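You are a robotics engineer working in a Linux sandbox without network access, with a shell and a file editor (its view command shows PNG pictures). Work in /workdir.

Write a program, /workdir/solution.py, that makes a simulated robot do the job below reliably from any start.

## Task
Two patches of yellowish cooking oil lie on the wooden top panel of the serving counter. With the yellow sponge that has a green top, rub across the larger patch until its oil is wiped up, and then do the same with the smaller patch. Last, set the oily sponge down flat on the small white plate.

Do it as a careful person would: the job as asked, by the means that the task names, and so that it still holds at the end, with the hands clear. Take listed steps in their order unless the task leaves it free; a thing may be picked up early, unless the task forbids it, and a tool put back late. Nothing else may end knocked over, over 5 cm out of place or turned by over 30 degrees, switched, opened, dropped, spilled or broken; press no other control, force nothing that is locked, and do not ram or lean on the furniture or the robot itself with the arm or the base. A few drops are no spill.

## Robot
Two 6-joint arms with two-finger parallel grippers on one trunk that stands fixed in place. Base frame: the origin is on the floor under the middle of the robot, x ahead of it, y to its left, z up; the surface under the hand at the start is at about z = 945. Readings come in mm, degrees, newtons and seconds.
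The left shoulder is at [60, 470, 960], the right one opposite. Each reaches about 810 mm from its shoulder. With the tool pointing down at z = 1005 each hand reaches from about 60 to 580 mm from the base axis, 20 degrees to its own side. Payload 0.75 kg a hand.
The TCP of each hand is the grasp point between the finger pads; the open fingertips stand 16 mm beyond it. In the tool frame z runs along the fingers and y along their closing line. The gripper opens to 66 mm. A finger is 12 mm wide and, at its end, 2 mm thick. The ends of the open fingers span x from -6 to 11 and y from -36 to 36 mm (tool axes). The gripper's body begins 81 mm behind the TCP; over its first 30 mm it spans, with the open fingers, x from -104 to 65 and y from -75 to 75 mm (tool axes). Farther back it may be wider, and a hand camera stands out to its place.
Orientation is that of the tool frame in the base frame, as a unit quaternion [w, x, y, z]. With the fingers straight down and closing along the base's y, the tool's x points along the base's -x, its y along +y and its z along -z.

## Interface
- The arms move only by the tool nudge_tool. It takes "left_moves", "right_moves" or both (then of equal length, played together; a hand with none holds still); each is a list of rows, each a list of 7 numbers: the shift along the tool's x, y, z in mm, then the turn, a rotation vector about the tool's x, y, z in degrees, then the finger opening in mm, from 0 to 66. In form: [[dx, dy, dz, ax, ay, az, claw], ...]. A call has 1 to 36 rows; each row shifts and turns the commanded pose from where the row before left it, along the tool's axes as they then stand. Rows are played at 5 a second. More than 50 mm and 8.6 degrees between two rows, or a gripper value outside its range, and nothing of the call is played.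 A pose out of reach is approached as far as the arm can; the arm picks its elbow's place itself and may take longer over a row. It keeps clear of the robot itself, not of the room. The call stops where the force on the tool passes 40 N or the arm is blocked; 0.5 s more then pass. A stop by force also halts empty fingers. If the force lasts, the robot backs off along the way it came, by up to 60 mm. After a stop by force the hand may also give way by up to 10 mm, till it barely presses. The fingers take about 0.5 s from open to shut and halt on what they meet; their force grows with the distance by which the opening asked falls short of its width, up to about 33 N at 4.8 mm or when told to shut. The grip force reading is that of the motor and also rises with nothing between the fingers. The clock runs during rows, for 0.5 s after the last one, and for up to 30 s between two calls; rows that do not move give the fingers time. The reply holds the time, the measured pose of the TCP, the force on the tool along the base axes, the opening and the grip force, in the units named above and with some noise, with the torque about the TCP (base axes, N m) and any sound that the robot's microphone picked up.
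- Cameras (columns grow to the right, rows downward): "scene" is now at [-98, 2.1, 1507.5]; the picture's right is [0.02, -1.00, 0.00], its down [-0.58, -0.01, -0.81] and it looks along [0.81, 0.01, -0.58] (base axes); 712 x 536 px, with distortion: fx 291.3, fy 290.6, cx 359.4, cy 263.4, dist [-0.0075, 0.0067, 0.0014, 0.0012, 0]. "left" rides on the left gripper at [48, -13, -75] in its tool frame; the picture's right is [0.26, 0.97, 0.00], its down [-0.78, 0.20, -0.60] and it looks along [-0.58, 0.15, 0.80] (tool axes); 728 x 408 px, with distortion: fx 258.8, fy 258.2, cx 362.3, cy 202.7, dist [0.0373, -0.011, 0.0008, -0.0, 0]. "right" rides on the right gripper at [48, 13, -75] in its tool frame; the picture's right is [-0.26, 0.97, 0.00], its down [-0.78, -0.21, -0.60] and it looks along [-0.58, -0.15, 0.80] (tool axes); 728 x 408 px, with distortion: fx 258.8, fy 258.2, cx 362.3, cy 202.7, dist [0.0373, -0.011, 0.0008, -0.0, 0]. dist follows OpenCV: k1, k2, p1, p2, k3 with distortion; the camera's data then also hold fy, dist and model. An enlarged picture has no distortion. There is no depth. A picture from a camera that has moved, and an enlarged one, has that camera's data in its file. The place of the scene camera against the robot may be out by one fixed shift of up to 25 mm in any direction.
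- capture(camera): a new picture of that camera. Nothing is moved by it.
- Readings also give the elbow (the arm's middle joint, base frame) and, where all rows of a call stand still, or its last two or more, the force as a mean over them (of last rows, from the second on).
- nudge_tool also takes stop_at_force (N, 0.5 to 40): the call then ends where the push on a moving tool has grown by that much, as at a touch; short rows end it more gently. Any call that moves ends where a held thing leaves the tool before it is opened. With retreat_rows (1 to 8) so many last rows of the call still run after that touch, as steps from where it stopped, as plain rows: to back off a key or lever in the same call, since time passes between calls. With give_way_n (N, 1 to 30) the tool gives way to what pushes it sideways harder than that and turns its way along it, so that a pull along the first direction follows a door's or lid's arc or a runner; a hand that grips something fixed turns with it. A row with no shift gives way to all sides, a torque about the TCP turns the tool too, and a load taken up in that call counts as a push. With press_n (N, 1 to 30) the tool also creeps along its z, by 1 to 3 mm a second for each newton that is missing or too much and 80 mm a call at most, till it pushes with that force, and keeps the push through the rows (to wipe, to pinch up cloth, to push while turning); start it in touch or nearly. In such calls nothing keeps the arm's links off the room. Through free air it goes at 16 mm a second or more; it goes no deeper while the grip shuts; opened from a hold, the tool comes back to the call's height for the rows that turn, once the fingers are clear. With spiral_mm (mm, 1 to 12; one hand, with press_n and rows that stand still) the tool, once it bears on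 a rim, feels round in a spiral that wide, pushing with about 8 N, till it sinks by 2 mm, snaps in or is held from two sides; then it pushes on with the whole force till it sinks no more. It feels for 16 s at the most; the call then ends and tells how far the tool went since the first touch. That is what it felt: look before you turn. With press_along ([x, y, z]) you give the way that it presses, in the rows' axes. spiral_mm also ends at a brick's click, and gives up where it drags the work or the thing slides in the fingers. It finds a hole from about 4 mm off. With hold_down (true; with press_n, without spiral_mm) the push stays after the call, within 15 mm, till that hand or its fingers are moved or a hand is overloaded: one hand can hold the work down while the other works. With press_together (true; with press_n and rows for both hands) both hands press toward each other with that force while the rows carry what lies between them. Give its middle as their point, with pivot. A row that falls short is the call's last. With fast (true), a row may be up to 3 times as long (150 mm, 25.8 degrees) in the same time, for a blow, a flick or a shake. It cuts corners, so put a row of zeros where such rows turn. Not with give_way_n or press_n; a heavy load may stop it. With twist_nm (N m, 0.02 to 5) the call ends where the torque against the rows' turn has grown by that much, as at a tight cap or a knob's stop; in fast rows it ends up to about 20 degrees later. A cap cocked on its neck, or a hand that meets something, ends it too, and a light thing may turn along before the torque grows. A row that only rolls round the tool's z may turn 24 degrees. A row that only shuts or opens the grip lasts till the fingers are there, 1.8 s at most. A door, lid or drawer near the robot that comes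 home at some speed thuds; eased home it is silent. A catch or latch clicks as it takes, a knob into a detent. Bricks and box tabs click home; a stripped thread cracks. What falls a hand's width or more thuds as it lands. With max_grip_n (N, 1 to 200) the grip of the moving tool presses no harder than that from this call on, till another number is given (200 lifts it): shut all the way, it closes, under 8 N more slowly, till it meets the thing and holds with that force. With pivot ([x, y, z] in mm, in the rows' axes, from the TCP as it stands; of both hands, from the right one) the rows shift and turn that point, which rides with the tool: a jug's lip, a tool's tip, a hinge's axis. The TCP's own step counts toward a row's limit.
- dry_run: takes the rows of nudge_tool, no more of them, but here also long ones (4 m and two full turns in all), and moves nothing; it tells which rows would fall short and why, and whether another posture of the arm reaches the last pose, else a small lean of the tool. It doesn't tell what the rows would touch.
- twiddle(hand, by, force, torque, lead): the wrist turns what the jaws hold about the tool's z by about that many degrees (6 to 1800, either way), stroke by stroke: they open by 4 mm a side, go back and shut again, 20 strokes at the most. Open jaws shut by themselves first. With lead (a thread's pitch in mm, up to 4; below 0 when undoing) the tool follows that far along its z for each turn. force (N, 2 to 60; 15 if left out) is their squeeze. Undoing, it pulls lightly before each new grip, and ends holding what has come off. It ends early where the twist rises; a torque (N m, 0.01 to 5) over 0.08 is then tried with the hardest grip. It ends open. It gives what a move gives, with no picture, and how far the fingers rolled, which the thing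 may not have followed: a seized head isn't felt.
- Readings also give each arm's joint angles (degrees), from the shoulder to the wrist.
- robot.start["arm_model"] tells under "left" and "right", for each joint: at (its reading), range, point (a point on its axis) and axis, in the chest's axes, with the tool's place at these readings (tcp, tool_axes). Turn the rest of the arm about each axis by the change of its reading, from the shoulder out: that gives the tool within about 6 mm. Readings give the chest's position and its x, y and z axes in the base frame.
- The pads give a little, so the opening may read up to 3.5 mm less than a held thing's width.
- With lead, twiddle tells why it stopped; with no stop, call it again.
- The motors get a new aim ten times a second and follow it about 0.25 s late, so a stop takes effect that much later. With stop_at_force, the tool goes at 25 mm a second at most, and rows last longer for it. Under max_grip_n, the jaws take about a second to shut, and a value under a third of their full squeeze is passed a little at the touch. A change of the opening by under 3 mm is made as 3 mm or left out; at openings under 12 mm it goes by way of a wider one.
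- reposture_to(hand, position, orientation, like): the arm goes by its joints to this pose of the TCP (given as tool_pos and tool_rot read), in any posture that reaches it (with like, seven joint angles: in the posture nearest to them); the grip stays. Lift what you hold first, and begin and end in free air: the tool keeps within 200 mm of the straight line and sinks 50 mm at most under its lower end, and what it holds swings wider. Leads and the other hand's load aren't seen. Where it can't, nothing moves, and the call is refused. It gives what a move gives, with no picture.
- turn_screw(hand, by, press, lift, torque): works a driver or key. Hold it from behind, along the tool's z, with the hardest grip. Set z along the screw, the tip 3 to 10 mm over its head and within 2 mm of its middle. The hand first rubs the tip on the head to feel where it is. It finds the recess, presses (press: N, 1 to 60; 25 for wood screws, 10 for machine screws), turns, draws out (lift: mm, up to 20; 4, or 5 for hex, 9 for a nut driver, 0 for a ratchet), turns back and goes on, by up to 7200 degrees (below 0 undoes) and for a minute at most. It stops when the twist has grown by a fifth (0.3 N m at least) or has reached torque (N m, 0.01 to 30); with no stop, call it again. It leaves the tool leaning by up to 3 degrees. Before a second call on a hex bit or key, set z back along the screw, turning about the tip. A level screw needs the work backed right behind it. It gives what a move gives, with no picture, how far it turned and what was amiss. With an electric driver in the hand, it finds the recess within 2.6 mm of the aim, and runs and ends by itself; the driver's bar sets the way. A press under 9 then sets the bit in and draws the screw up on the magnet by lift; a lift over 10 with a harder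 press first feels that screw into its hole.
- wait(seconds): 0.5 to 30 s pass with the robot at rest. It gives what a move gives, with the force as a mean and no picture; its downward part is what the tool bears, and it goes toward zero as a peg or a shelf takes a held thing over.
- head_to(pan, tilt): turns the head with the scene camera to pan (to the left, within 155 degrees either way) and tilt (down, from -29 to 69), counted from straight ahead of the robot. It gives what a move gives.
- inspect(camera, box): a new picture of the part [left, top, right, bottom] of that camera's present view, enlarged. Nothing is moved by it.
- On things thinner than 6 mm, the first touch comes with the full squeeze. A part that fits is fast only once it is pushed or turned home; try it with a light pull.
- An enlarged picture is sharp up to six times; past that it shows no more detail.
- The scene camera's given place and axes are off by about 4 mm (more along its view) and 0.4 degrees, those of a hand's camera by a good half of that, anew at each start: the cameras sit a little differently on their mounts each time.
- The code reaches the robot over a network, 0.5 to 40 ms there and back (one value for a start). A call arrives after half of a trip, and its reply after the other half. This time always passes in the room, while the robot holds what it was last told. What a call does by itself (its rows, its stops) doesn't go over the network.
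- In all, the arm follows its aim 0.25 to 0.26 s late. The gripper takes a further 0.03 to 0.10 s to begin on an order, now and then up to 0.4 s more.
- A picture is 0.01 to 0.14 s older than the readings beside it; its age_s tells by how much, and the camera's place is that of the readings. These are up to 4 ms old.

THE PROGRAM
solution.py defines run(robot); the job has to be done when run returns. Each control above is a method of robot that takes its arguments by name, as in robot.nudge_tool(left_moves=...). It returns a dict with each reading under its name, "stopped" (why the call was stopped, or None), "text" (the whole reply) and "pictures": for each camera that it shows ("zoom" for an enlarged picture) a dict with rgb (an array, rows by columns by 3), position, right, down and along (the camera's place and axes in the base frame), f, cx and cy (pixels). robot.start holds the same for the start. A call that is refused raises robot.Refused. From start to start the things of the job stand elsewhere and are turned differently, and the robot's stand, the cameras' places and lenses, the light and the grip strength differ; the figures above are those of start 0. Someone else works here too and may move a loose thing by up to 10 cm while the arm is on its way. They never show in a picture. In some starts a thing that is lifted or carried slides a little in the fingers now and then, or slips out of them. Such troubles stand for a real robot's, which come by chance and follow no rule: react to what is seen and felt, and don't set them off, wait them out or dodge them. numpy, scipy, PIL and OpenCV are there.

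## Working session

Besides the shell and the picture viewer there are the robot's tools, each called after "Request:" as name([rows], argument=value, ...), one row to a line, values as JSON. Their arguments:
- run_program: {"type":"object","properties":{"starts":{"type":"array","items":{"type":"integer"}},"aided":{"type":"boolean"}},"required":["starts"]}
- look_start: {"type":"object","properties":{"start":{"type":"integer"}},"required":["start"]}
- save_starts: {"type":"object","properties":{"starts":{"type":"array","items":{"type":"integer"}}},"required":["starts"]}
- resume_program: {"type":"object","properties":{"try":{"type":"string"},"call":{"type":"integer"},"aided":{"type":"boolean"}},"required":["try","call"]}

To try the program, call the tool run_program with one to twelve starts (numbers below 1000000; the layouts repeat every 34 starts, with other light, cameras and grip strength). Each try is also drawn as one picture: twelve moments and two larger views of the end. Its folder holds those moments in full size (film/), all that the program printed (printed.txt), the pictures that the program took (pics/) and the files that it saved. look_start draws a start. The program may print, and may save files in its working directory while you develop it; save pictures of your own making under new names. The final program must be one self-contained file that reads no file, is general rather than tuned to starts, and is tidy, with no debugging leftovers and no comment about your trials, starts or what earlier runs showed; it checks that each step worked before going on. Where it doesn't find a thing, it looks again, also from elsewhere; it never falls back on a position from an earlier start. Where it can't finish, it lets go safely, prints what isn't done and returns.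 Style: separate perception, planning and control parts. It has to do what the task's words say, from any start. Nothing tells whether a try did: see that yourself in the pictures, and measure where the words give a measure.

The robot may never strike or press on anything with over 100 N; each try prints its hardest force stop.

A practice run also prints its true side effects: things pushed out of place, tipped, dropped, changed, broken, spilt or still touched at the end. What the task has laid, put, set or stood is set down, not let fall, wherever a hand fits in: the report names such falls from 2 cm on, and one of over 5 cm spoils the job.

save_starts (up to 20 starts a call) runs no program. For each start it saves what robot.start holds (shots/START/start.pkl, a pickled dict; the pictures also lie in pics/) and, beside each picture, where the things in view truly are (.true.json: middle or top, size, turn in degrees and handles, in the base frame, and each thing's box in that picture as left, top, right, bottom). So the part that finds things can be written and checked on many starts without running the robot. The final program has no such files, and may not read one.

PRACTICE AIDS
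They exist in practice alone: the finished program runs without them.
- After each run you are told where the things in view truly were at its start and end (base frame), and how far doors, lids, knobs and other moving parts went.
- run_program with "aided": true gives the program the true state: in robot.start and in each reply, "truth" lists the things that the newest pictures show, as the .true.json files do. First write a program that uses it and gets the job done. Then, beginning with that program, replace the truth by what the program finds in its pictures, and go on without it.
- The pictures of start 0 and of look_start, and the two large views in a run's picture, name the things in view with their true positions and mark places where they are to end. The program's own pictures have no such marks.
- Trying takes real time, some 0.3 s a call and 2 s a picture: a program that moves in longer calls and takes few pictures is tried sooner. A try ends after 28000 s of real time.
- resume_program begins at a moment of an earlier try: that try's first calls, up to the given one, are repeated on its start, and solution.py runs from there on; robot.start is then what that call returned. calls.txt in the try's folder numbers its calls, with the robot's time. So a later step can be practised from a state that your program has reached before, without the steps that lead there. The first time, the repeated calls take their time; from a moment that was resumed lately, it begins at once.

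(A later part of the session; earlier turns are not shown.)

```bash
cd /workdir && wc -l parts/* && cat parts/1_geometry.py parts/2_perception.py
```

```text
  131 parts/1_geometry.py
  294 parts/2_perception.py
  207 parts/3_planning.py
  538 parts/4_control.py
 1170 total
"""Wipe two patches of oil off the counter with the sponge, then lay the sponge on the plate.

The head camera maps the counter. A hand camera guides the jaws round the sponge and
tells how the map is shifted against that arm. Lengths are in mm, angles in degrees,
forces in newtons.
"""
from dataclasses import dataclass

import cv2
import numpy as np
from scipy import ndimage
from scipy.optimize import least_squares
from scipy.spatial.transform import Rotation

COUNTER_Z = 945.0
SPONGE_LENGTH, SPONGE_WIDTH, SPONGE_HEIGHT = 90.0, 60.0, 32.0
PLATE_RADIUS, PLATE_RIM, PLATE_FLOOR = 84.5, 20.0, 6.0
HANDS = ("left", "right")
UP = np.array([0.0, 0.0, 1.0])


# ---------------------------------------------------------------------------------------
# Geometry
# ---------------------------------------------------------------------------------------

def turn(vector):
    """The rotation matrix of a rotation vector."""
    return Rotation.from_rotvec(vector, degrees=True).as_matrix()


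def bearing(vector):
    """The direction of vectors, as seen from above."""
    return np.degrees(np.arctan2(vector[..., 1], vector[..., 0]))


def direction(heading):
    """Level unit vectors along the given headings."""
    angle = np.radians(heading)
    return np.stack([np.cos(angle), np.sin(angle), np.zeros_like(angle)], -1)


def wrapped(angle, period=360.0):
    return (angle + period / 2) % period - period / 2


@dataclass
class Pose:
    position: np.ndarray
    axes: np.ndarray

    @staticmethod
    def level(position, heading):
        return Pose(np.asarray(position, float), turn(heading * UP))

    @property
    def heading(self):
        return wrapped(bearing(self.axes[:, 1]) - 90.0)

    def __matmul__(self, other):
        return Pose(self.apply(other.position), self.axes @ other.axes)

    def inverse(self):
        return Pose(-self.axes.T @ self.position, self.axes.T)

    def apply(self, points):
        return np.asarray(points) @ self.axes.T + self.position

    def shifted(self, shift):
        return Pose(self.position + shift, self.axes)

    def swung(self, angle, pivot):
        """This pose, turned about the vertical through the pivot."""
        spin = turn(angle * UP)
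        return Pose(pivot + spin @ (self.position - pivot), spin @ self.axes)

    def turn_to(self, other):
        """The rotation vector, in this pose's axes, that leads to the other pose's axes."""
        return Rotation.from_matrix(self.axes.T @ other.axes).as_rotvec(degrees=True)


class View:
    """A picture with the model of the camera that took it."""

    def __init__(self, picture):
        self.rgb = np.asarray(picture["rgb"])
        left, _, right = np.linalg.svd([picture[k] for k in ("right", "down", "along")])
        self.pose = Pose(np.asarray(picture["position"], float), (left @ right).T)
        self.focal = np.array([picture["f"], picture.get("fy", picture["f"])])
        self.centre = np.array([picture["cx"], picture["cy"]])
        self.dist = np.asarray(picture.get("dist", np.zeros(5)), float)
        self.size = np.array(self.rgb.shape[1::-1])

    def project(self, points):
        local = self.pose.inverse().apply(points)
        x, y = (local[..., k] / np.maximum(local[..., 2], 1.0) for k in (0, 1))
        k1, k2, p1, p2 = self.dist[:4]
        r2 = np.minimum(x * x + y * y, 4.0)
        radial = 1 + k1 * r2 + k2 * r2 * r2
        bent = np.stack([x * radial + 2 * p1 * x * y + p2 * (r2 + 2 * x * x),
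                         y * radial + p1 * (r2 + 2 * y * y) + 2 * p2 * x * y], -1)
        return bent * self.focal + self.centre

    def on_level(self, pixels, z):
        """Where the rays through the pixels meet the level plane at height z."""
        bent = (np.asarray(pixels, float).reshape(-1, 1, 2) - self.centre) / self.focal
        plain = cv2.undistortPoints(bent, np.eye(3), self.dist).reshape(-1, 2)
        rays = np.c_[plain, np.ones(len(plain))] @ self.pose.axes.T
        depth = (z - self.pose.position[2]) / np.minimum(rays[:, 2:], -1e-3)
        return self.pose.position + rays * depth

    def pixels_per_mm(self, point):
        return self.focal[0] / np.linalg.norm(point - self.pose.position)


@dataclass
class Area:
    """A level rectangle."""
    low: np.ndarray
    high: np.ndarray
    z: float

    @staticmethod
    def around(point, half_sizes):
        return Area(point[:2] - half_sizes, point[:2] + half_sizes, point[2])

    @property
    def corners(self):
        return np.array([[x, y, self.z] for x in (self.low[0], self.high[0])
                         for y in (self.low[1], self.high[1])])


# ---------------------------------------------------------------------------------------
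# Perception
# ---------------------------------------------------------------------------------------

def disc(radius):
    return cv2.getStructuringElement(cv2.MORPH_ELLIPSE, (2 * max(1, round(radius)) + 1,) * 2)


class TopView:
    """A picture resampled onto a level area; rows run along x and columns along y."""

    def __init__(self, view, area, cell):
        self.cell = cell
        x, y = np.meshgrid(*(np.arange(area.low[k], area.high[k], cell) for k in (0, 1)),
                           indexing="ij")
        self.points = np.stack([x, y, np.full_like(x, area.z)], -1)
        pixels = view.project(self.points).astype(np.float32)
        blur = max(0.6, 0.5 * cell * view.pixels_per_mm(area.corners.mean(0)))
        smooth = cv2.GaussianBlur(view.rgb.astype(np.float32), (0, 0), blur)
        rgb = cv2.remap(smooth, pixels[..., 0], pixels[..., 1], cv2.INTER_LINEAR)
        self.log = np.log(rgb + 4.0)
        red, green, blue = np.moveaxis(self.log, -1, 0)
        self.warmth = red - blue
        self.seen = np.all((pixels >= 1) & (pixels <= view.size - 2), -1)
        self.bright = self.seen & (red > np.percentile(red, 80) - 0.7)
        self.green = self.seen & (green > red + 0.1) & (green > blue + 0.05)

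    def grown(self, mask, mm):
        return cv2.dilate(mask.astype(np.uint8), disc(mm / self.cell)) > 0

    def shrunk(self, mask, mm):
        return cv2.erode(mask.astype(np.uint8), disc(mm / self.cell)) > 0

    def opened(self, mask, mm):
        return self.grown(self.shrunk(mask, mm), mm)

    def closed(self, mask, mm):
        return self.shrunk(self.grown(mask, mm), mm)

    def near(self, centre, mm):
        return np.linalg.norm(self.points[..., :2] - centre[:2], axis=-1) < mm

    def tint(self, usable):
        """Each cell's log colour less that of the usable wood beside it along the grain."""
        tint = np.zeros_like(self.log)
        window = 2 * round(90.0 / self.cell) + 1
        columns = np.arange(usable.shape[1])
        for row in np.flatnonzero(usable.sum(1) > window / 4):
            known = columns[usable[row]]
            for channel in range(3):
                line = self.log[row, :, channel]
                wood = ndimage.median_filter(line[known], min(window, len(known)), mode="reflect")
                tint[row, :, channel] = line - np.interp(columns, known, wood)
        return tint


def pad_points():
    """Points on the sponge's green pad. The sponge's frame lies mid-underside, x lengthwise."""
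    corner, arc = 7.0, direction(np.linspace(0.0, 90.0, 6))
    centre = np.array([SPONGE_LENGTH / 2 - corner, SPONGE_WIDTH / 2 - corner, SPONGE_HEIGHT])
    return np.vstack([(centre + (corner - inset) * arc - depth * UP) * [sx, sy, 1]
                      for depth, inset in ((6.0, 0.0), (1.0, 0.0), (0.0, 1.0))
                      for sx in (-1, 1) for sy in (-1, 1)])


PAD = pad_points()


def green_outline(view):
    """Pixels on the edge of the largest green region, except where something dark hides it."""
    red, green, blue = cv2.split(cv2.GaussianBlur(view.rgb.astype(np.float32), (0, 0), 0.8))
    greenish = (green - red > 0.05 * green + 2) & (green > blue)
    greenish = cv2.morphologyEx(greenish.astype(np.uint8), cv2.MORPH_OPEN, disc(1))
    labels, _ = ndimage.label(greenish)
    votes = np.bincount(labels[(green > 1.3 * red + 4) & (green > 1.1 * blue + 2)], minlength=2)
    votes[0] = 0
    if votes.max() < 60:
        return np.empty((0, 2))
    pad = labels == votes.argmax()
    contours, _ = cv2.findContours(pad.astype(np.uint8), cv2.RETR_EXTERNAL, cv2.CHAIN_APPROX_NONE)
    edge = max(contours, key=len)[:, 0].astype(float)
    outward = (np.roll(edge, -3, 0) - np.roll(edge, 3, 0))[:, ::-1] * [-1, 1]
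    outward /= np.linalg.norm(outward, axis=1, keepdims=True) + 1e-9
    beside = np.round(edge + 4 * outward).astype(int)
    inside = np.all((beside >= 0) & (beside < view.size), 1)
    column, row = np.clip(beside, 0, view.size - 1).T
    edge = (edge + 0.5 * outward)[inside & (red[row, column] > 1.5 * np.median(red[pad]) + 25)]
    return edge[::max(1, len(edge) // 150)]


def outline_misfit(view, sponge, outline):
    """How far, in mm, each outline pixel lies outside the pad of a sponge at that pose."""
    pixels = view.project(sponge.apply(PAD))
    hull = pixels[cv2.convexHull(pixels.astype(np.float32), returnPoints=False)[:, 0]]
    normals = (np.roll(hull, -1, 0) - hull)[:, ::-1] * [1, -1]
    normals /= np.linalg.norm(normals, axis=1, keepdims=True) + 1e-9
    beyond = (outline @ normals.T - np.sum(hull * normals, 1)).max(1)
    return beyond / view.pixels_per_mm(sponge.position)


def fit_sponge(view, outline, guess, tilt_slack, height_slack):
    """The sponge's pose that explains the outline, or None if none near the guess does."""
    if len(outline) < 30:
        return None
    slack = np.array([60.0, 60.0, height_slack, tilt_slack, tilt_slack, 60.0])

    def pose(change):
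        return Pose(guess.position + change[:3], turn(change[3:]) @ guess.axes)

    def errors(change):
        return np.r_[outline_misfit(view, pose(change), outline) / 0.4, change / slack]

    fitted = pose(least_squares(errors, np.zeros(6), loss="soft_l1", max_nfev=60).x)
    misfit = np.abs(outline_misfit(view, fitted, outline))
    return fitted if np.percentile(misfit, 85) < 1.3 else None


def spot_sponge(view, z):
    """A rough pose of the sponge on the level z from its green top, or None."""
    outline = green_outline(view)
    if len(outline) < 30:
        return None
    top = view.on_level(outline, z + SPONGE_HEIGHT - 2.0)[:, :2]
    centre, (side, other_side), heading = cv2.minAreaRect(top.astype(np.float32))
    if not 40.0 < max(side, other_side) < 160.0:
        return None
    return Pose.level([*centre, z], heading + 90.0 * (other_side > side))


def sponge_has_moved(view, sponge):
    """Whether the part of the sponge that shows has left the given pose."""
    outline = green_outline(view)
    return len(outline) >= 30 and np.percentile(
        np.abs(outline_misfit(view, sponge, outline)), 70) > 2.5


def find_plate(view, area):
    """The middle of the plate's foot and its apparent radius, from its pale rim, or None."""
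    top = TopView(view, Area(area.low, area.high, area.z + PLATE_RIM), 2.0)
    usable = (top.bright & ~top.green).astype(np.float32)
    warmth = np.minimum(top.warmth, 0.9)

    def ring_mean(inner, outer):
        steps = np.arange(-round(outer / top.cell), round(outer / top.cell) + 1) * top.cell
        radius = np.hypot(steps[:, None], steps)
        ring = ((radius > inner) & (radius < outer)).astype(np.float32)
        total, count = (cv2.filter2D(layer, -1, ring, borderType=cv2.BORDER_CONSTANT)
                        for layer in (warmth * usable, usable))
        return np.where(count > 0.3 * ring.sum(), total / np.maximum(count, 1.0), np.nan)

    contrast = np.nan_to_num(ring_mean(PLATE_RADIUS + 3, PLATE_RADIUS + 25)
                             - ring_mean(PLATE_RADIUS - 20, PLATE_RADIUS - 3))
    for _ in range(3):
        guess = top.points[np.unravel_index(contrast.argmax(), contrast.shape)]
        circle = fit_rim(top, guess)
        if circle is not None:
            return np.r_[circle[:2], area.z], circle[2]
        contrast[top.near(guess, PLATE_RADIUS)] = 0.0
    return None


def fit_rim(top, guess):
    """A plate-sized pale circle (x, y, radius) near the guess, or None."""
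    radii = np.arange(PLATE_RADIUS - 18, PLATE_RADIUS + 18, 1.0)
    spokes = guess + direction(np.arange(0.0, 360.0, 4.0))[:, None] * radii[:, None]
    cells = np.moveaxis((spokes - top.points[0, 0])[..., :2] / top.cell, -1, 0)
    blue, warmth, bright = (ndimage.map_coordinates(layer.astype(float), cells, order=1)
                            for layer in (top.log[..., 2], top.warmth, top.bright))
    rise = warmth[:, 6:] - warmth[:, :-6]
    fall = blue[:, :-6] - blue[:, 6:]
    strength = np.where((bright[:, :-6] > 0.9) & (rise > 0.05), rise + 0.3 * fall, 0.0)
    edges = spokes[np.arange(len(spokes)), strength.argmax(1) + 3, :2][strength.max(1) > 0.12]
    if len(edges) < 0.4 * len(spokes):
        return None
    fit = least_squares(lambda c: np.linalg.norm(edges - c[:2], axis=1) - c[2],
                        [*guess[:2], PLATE_RADIUS], loss="cauchy")
    round_enough = np.sum(np.abs(fit.fun) < 2.0) > 0.4 * len(spokes)
    return fit.x if round_enough and abs(fit.x[2] - PLATE_RADIUS) < 8.0 else None


@dataclass
class Patch:
    points: np.ndarray
    area: float

    @property
    def centre(self):
        return (self.points.min(0) + self.points.max(0)) / 2

    @property
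    def radius(self):
        return np.linalg.norm(self.points - self.centre, axis=1).max()


def oil_cues(top, usable):
    """How much darker in blue, how much yellower and how much more shaded each cell is.

    Oil takes blue out of the wood's colour, whereas shade dims red as well.
    """
    usable = usable & ~top.grown(top.tint(usable)[..., 2] < -0.2, 4.0)
    red, green, blue = np.moveaxis(top.tint(usable), -1, 0)
    return -blue, 2 * green - red - blue, -red


def find_oil(view, area):
    """The two clearest patches of oil in the area, the larger first."""
    top = TopView(view, area, 2.0)
    by_sponge = top.grown(top.opened(top.green, 4.0), 38.0)
    usable = top.shrunk(top.bright, 4.0) & ~by_sponge
    darker, yellower, shade = oil_cues(top, usable)
    stained = usable & (darker > 0.15)
    cores = top.opened(top.closed(stained & (yellower > 0.0), 4.0), 6.0)
    labels, count = ndimage.label(ndimage.binary_fill_holes(cores))
    found = []
    for core in (labels == k for k in range(1, count + 1)):
        mask = core | (stained & top.grown(core, 6.0))
        patch = Patch(top.points[mask], mask.sum() * top.cell ** 2)
        border = top.grown(mask, 20.0) & ~mask & top.seen & ~by_sponge
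        compact = patch.area > max(400.0, 1.1 * patch.radius ** 2) and patch.radius < 80.0
        yellow = yellower[core].mean() > 0.04 and np.percentile(darker[core], 75) > 0.25
        sharp = np.median(darker[top.grown(mask, 8.0) & ~top.grown(mask, 2.0)]) < 0.05
        if compact and yellow and sharp and np.mean(shade[border] > 0.25) < 0.04:
            found.append((yellower[core].sum(), patch))
    clearest = sorted(found, key=lambda item: -item[0])[:2]
    return sorted((patch for _, patch in clearest), key=lambda patch: -patch.area)


def find_leftovers(view, patch, others):
    """What is left round a wiped patch: points of oil, and points on the edge of a thin film.

    Gives None if the place is hidden.
    """
    top = TopView(view, Area.around(patch.centre, np.array([90.0, 170.0])), 1.5)
    usable = top.shrunk(top.bright, 5.0) & ~top.grown(top.opened(top.green, 3.0), 38.0)
    for other in others:
        usable &= ~top.near(other.centre, other.radius + 18.0)
    if not usable[top.near(patch.centre, patch.radius + 5.0)].all():
        return None
    zone = usable & top.near(patch.centre, patch.radius + 35.0)
    darker, yellower, shade = oil_cues(top, usable)
    oil = top.opened(zone & (darker > 0.18) & (yellower > 0.02), 1.5)
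    smooth = ndimage.gaussian_filter(top.log[..., :2].mean(-1) * 0 + top.log[..., 0], (2.0, 0.7))
    step = np.roll(smooth, 2, 1) - np.roll(smooth, -2, 1)
    step -= ndimage.median_filter(step, (1, 15))
    labels, _ = ndimage.label(top.shrunk(zone, 4.0) & (np.abs(step) > 0.012))
    sizes = np.bincount(labels.ravel()) * top.cell ** 2
    film = (labels > 0) & (sizes[labels] > 50.0)
    return top.points[oil], top.points[film]


def find_free_counter(view, area, sponge):
    """Points of the counter and, for each, the distance to the nearest edge or other thing."""
    top = TopView(view, area, 4.0)
    grey, wood = np.percentile(top.warmth[top.bright], [3, 80])
    free = top.bright & ~top.opened(top.warmth < grey + 0.3 * (wood - grey), 12.0)
    free &= top.tint(free)[..., 0] > -0.3
    if sponge is not None:
        free |= top.near(sponge.position, 62.0) | top.grown(top.green, 16.0)
    clearance = ndimage.distance_transform_edt(np.pad(free, 1))[1:-1, 1:-1] * top.cell
    return top.points[::2, ::2].reshape(-1, 3), clearance[::2, ::2].ravel()


FINGERTIPS = np.array([[8.2, -33.0, 16.0], [8.2, 33.0, 16.0]])


def find_fingertip(view, tool, tip):
    """The pixel of an open finger's outermost corner, or None if it doesn't stand out."""
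    expected, ahead = view.project(tool.apply([tip, tip + [1.0, -0.6 * np.sign(tip[1]), 0.6]]))
    half, scale = 26, 4
    corner = np.round(expected).astype(int) - half
    window = view.rgb[corner[1]:corner[1] + 2 * half, corner[0]:corner[0] + 2 * half, 0]
    window = cv2.resize(window.astype(np.float32), None, fx=scale, fy=scale,
                        interpolation=cv2.INTER_CUBIC)
    dark, light = np.percentile(window, [3, 70])
    if light < dark + 50:
        return None
    labels, _ = ndimage.label(window < (dark + light) / 2)
    finger = np.argwhere(labels == 1 + np.bincount(labels.ravel())[1:].argmax())[:, ::-1]
    outward = finger @ (ahead - expected) / np.linalg.norm(ahead - expected)
    return corner + (finger[outward > outward.max() - 2].mean(0) + 0.5) / scale - 0.5


def camera_on_tool(view, tool):
    """Where the hand camera truly sits on the tool, from the open fingertips, or None."""
    pixels = [find_fingertip(view, tool, tip) for tip in FINGERTIPS]
    if any(pixel is None for pixel in pixels):
        return None
    fit = least_squares(lambda shift: np.ravel(
        view.project(tool.apply(FINGERTIPS - shift)) - pixels), np.zeros(3))
    if np.abs(fit.fun).max() > 1.5 or np.linalg.norm(fit.x) > 12.0:
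        return None
    return (tool.inverse() @ view.pose).shifted(fit.x)
```

```bash
cd /workdir && cat parts/3_planning.py
```

```text
# ---------------------------------------------------------------------------------------
# Planning
# ---------------------------------------------------------------------------------------

CARRY_HEIGHT = 40.0
LOOK_HEIGHT = 65.0
LANE_SHIFT = 16.0
SPOT_CLEARANCE = 62.0
TILTS = (0.0, 10.0, 20.0, 30.0, 38.0, 45.0, 50.0)


@dataclass(frozen=True)
class Grip:
    """A hold across the sponge's width; the fingers lean forward along it for more reach."""
    hand: str
    tilt: float

    def pose(self, height=0.0):
        """The tool in the sponge's frame, at this height on the line that it comes in along."""
        lean = np.radians(self.tilt)
        back = 0.35 * self.tilt + 0.6 * height * np.tan(lean)
        up = 9.0 + 16.0 * np.cos(lean) + 10.0 * np.sin(lean) + height
        return Pose(np.array([-back, 0.0, up]), turn([0.0, 180.0 - self.tilt, 0.0]))


GRIPS = [Grip(hand, tilt) for hand in HANDS for tilt in TILTS]


class Reach:
    """What one arm reaches. Its shift takes points of the map to the arm's own readings."""

    def __init__(self, model, chest):
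        joints = np.array(model["point"])
        self.shoulder = joints[1] + chest
        self.upper = np.linalg.norm(joints[3] - joints[1])
        self.fore = np.linalg.norm(joints[5] - joints[3])
        self.hand = np.linalg.norm(model["tcp"] - joints[5])
        self.shift = np.zeros(3)

    def outward(self, points):
        """The heading from the shoulder to points of the map."""
        return bearing(points + self.shift - self.shoulder)

    def strain(self, grip, points, heading, height=0.0):
        """How near the arm is to its limits with the sponge at these points: 0 easy, 1 limit."""
        tool, ahead = grip.pose(height), direction(heading)
        along, up = (tool.position - self.hand * tool.axes[:, 2])[[0, 2]]
        wrist = points + self.shift + along * ahead + up * UP - self.shoulder
        span, radius = np.linalg.norm(wrist, axis=-1), np.linalg.norm(wrist[..., :2], axis=-1)
        fold = (span ** 2 + self.fore ** 2 - self.upper ** 2) / (2 * span * self.fore)
        slope = np.arctan2(wrist[..., 2], radius) - np.arccos(np.clip(fold, -1.0, 1.0))
        aside = wrapped(heading - bearing(wrist))
        forward, down = tool.axes[0, 2] * np.cos(np.radians(aside)), -tool.axes[2, 2]
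        bend = np.degrees(np.arccos(forward * np.cos(slope) - down * np.sin(slope)))
        roll = np.degrees(np.arctan2(tool.axes[0, 2] * np.sin(np.radians(aside)),
                                     forward * np.sin(slope) + down * np.cos(slope)))
        longest = self.upper + self.fore - 4.0
        measures = ((span, longest - 90.0, longest), (radius, 280.0, 160.0),
                    (bend, 45.0, 20.0), (bend, 108.0, 122.0),
                    (np.abs(roll), 45.0, 100.0), (np.abs(aside), 70.0, 140.0))
        return np.max([np.maximum((value - easy) / (limit - easy), 0.0)
                       for value, easy, limit in measures], 0)

    def pick_strain(self, grip, points, heading):
        return np.maximum(self.strain(grip, points, heading),
                          self.strain(grip, points, heading, LOOK_HEIGHT))

    def carry_strain(self, grip, points, heading):
        return np.maximum(self.strain(grip, points, heading),
                          self.strain(grip, points, heading, CARRY_HEIGHT))

    def goal_strain(self, grip, goal):
        heading = self.outward(goal.point)
        return max(self.carry_strain(grip, goal.point + step * direction(heading), heading)
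                   for step in goal.span)


@dataclass
class Goal:
    """A place that the sponge has to reach, with the nearest and farthest steps out from it."""
    point: np.ndarray
    span: tuple


@dataclass
class FreeCounter:
    points: np.ndarray
    clearance: np.ndarray

    def without(self, centre, radius):
        distance = np.linalg.norm(self.points[:, :2] - centre[:2], axis=1) - radius
        return FreeCounter(self.points, np.minimum(self.clearance, distance))

    def spots(self):
        """The places with room for the sponge, and a cost that grows as the room gets tight."""
        roomy = self.clearance > SPOT_CLEARANCE
        return self.points[roomy], np.maximum(0.0, 95.0 - self.clearance[roomy]) / 50.0


def work_cost(reach, grip, goals):
    """How hard the goals are with this grip; a later one out of reach means a change of grip."""
    strains = [reach.goal_strain(grip, goal) for goal in goals]
    if strains[0] > 1.0:
        return np.inf
    return (max(strain for strain in strains if strain <= 1.0) + grip.tilt / 200.0
            + 3.0 * sum(strain > 1.0 for strain in strains))


def limited(strain):
    return np.where(strain <= 1.0, strain, np.inf)


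def plan_relay(reaches, carrier, start, goals, free):
    """Where the carrying grip should lay the sponge for a better one: (cost, point, heading)."""
    points, tightness = free.spots()
    best = (np.inf, None, None)
    detour = np.linalg.norm(points - start, axis=1) / 1000.0
    for worker in GRIPS if len(points) else []:
        reach = reaches[worker.hand]
        cost = work_cost(reach, worker, goals)
        for aside in (0.0, -25.0, 25.0) if cost < best[0] else ():
            taking = reach.outward(points) + aside
            take = limited(reach.pick_strain(worker, points, taking) + 0.15)
            for laying in (wrapped(taking), wrapped(taking + 180.0)):
                lay = limited(reaches[carrier.hand].pick_strain(carrier, points, laying))
                total = cost + 0.5 * (take + lay) + tightness + detour + abs(aside) / 200.0
                k = total.argmin()
                if total[k] < best[0]:
                    best = (total[k], points[k], laying[k])
    return best


def plan_pick(reaches, sponge, goals, free, favoured=None):
    """The best (grip, heading) to take the sponge with, or None if no arm reaches it.

    The grip serves the goals itself, or else carries the sponge to where another can.
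    """
    options = []
    for grip in GRIPS:
        reach = reaches[grip.hand]
        strain, heading = min((reach.pick_strain(grip, sponge.position, heading), heading)
                              for heading in wrapped(sponge.heading + np.array([0.0, 180.0])))
        if strain <= 1.0:
            cost = work_cost(reach, grip, goals)
            if not np.isfinite(cost):
                cost = 0.6 + grip.tilt / 200.0 + plan_relay(
                    reaches, grip, sponge.position, goals, free)[0]
            options.append((cost + 0.5 * strain - 0.3 * (grip.hand == favoured), grip, heading))
    cost, grip, heading = min(options, key=lambda option: option[0], default=(np.inf, None, None))
    return (grip, heading) if np.isfinite(cost) else None


def plan_lanes(reach, grip, oil, obstacles):
    """Arcs about the shoulder that cover the oil and miss the obstacles: (radius, from, to).

    On such an arc only the shoulder swings, so the sponge keeps its height and pressure.
    """
    def polar(points):
        return (np.linalg.norm((points + reach.shift - reach.shoulder)[:, :2], axis=1),
                reach.outward(points))

    radii, angles = polar(oil)
    obstacle_radii, obstacle_angles = polar(obstacles)
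    middle, centre = (radii.min() + radii.max()) / 2, (angles.min() + angles.max()) / 2
    shift = max(LANE_SHIFT, np.ptp(radii) / 2 + 25.0 - SPONGE_LENGTH / 2)
    lanes = []
    for radius in (middle, middle + shift, middle - shift):
        degree = np.radians(radius)
        half = max(np.ptp(angles) / 2 * degree + 14.0, 35.0)
        in_lane = np.abs(obstacle_radii - radius) < SPONGE_LENGTH / 2 + 18.0
        ahead = (obstacle_angles[in_lane] - centre) * degree
        margin = SPONGE_WIDTH / 2 + 18.0
        low = max(-half, ahead[ahead < 0].max(initial=-np.inf) + margin)
        high = min(half, ahead[ahead >= 0].min(initial=np.inf) - margin)
        point = arc_point(reach, radius, centre, oil[0, 2])
        if high - low > 25.0 and reach.carry_strain(grip, point, centre) <= 1.0:
            lanes.append((radius, centre + low / degree, centre + high / degree))
    return lanes


def arc_point(reach, radius, angle, z):
    """The point of the map at this distance and heading from the shoulder."""
    return np.r_[(reach.shoulder - reach.shift + radius * direction(angle))[:2], z]


def plan_step_aside(reach, grip, centre, free):
    """Where to hold the sponge so that the head camera sees the counter round the centre."""
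    offsets = (free.points - centre)[:, :2]
    distance = np.linalg.norm(offsets, axis=1)
    own_side = np.sign(reach.shoulder[1]) * bearing(offsets)
    strain = reach.carry_strain(grip, free.points, reach.outward(free.points))
    cost = (limited(strain) + np.abs(distance - 200.0) / 60.0 + np.abs(own_side - 75.0) / 90.0
            + np.maximum(0.0, 75.0 - free.clearance) / 30.0)
    cost[(distance < 150.0) | (own_side < 0.0) | (own_side > 110.0)] = np.inf
    return free.points[cost.argmin()] if np.isfinite(cost.min()) else None


def plan_plate_aim(reach, grip, plate):
    """The point of the plate's floor nearest to its middle that the grip reaches, or None."""
    heading = reach.outward(plate)
    for short in np.arange(0.0, 19.0, 2.0):
        point = plate + PLATE_FLOOR * UP - short * direction(heading)
        if reach.carry_strain(grip, point, heading) <= 1.0:
            return point
    return None
```

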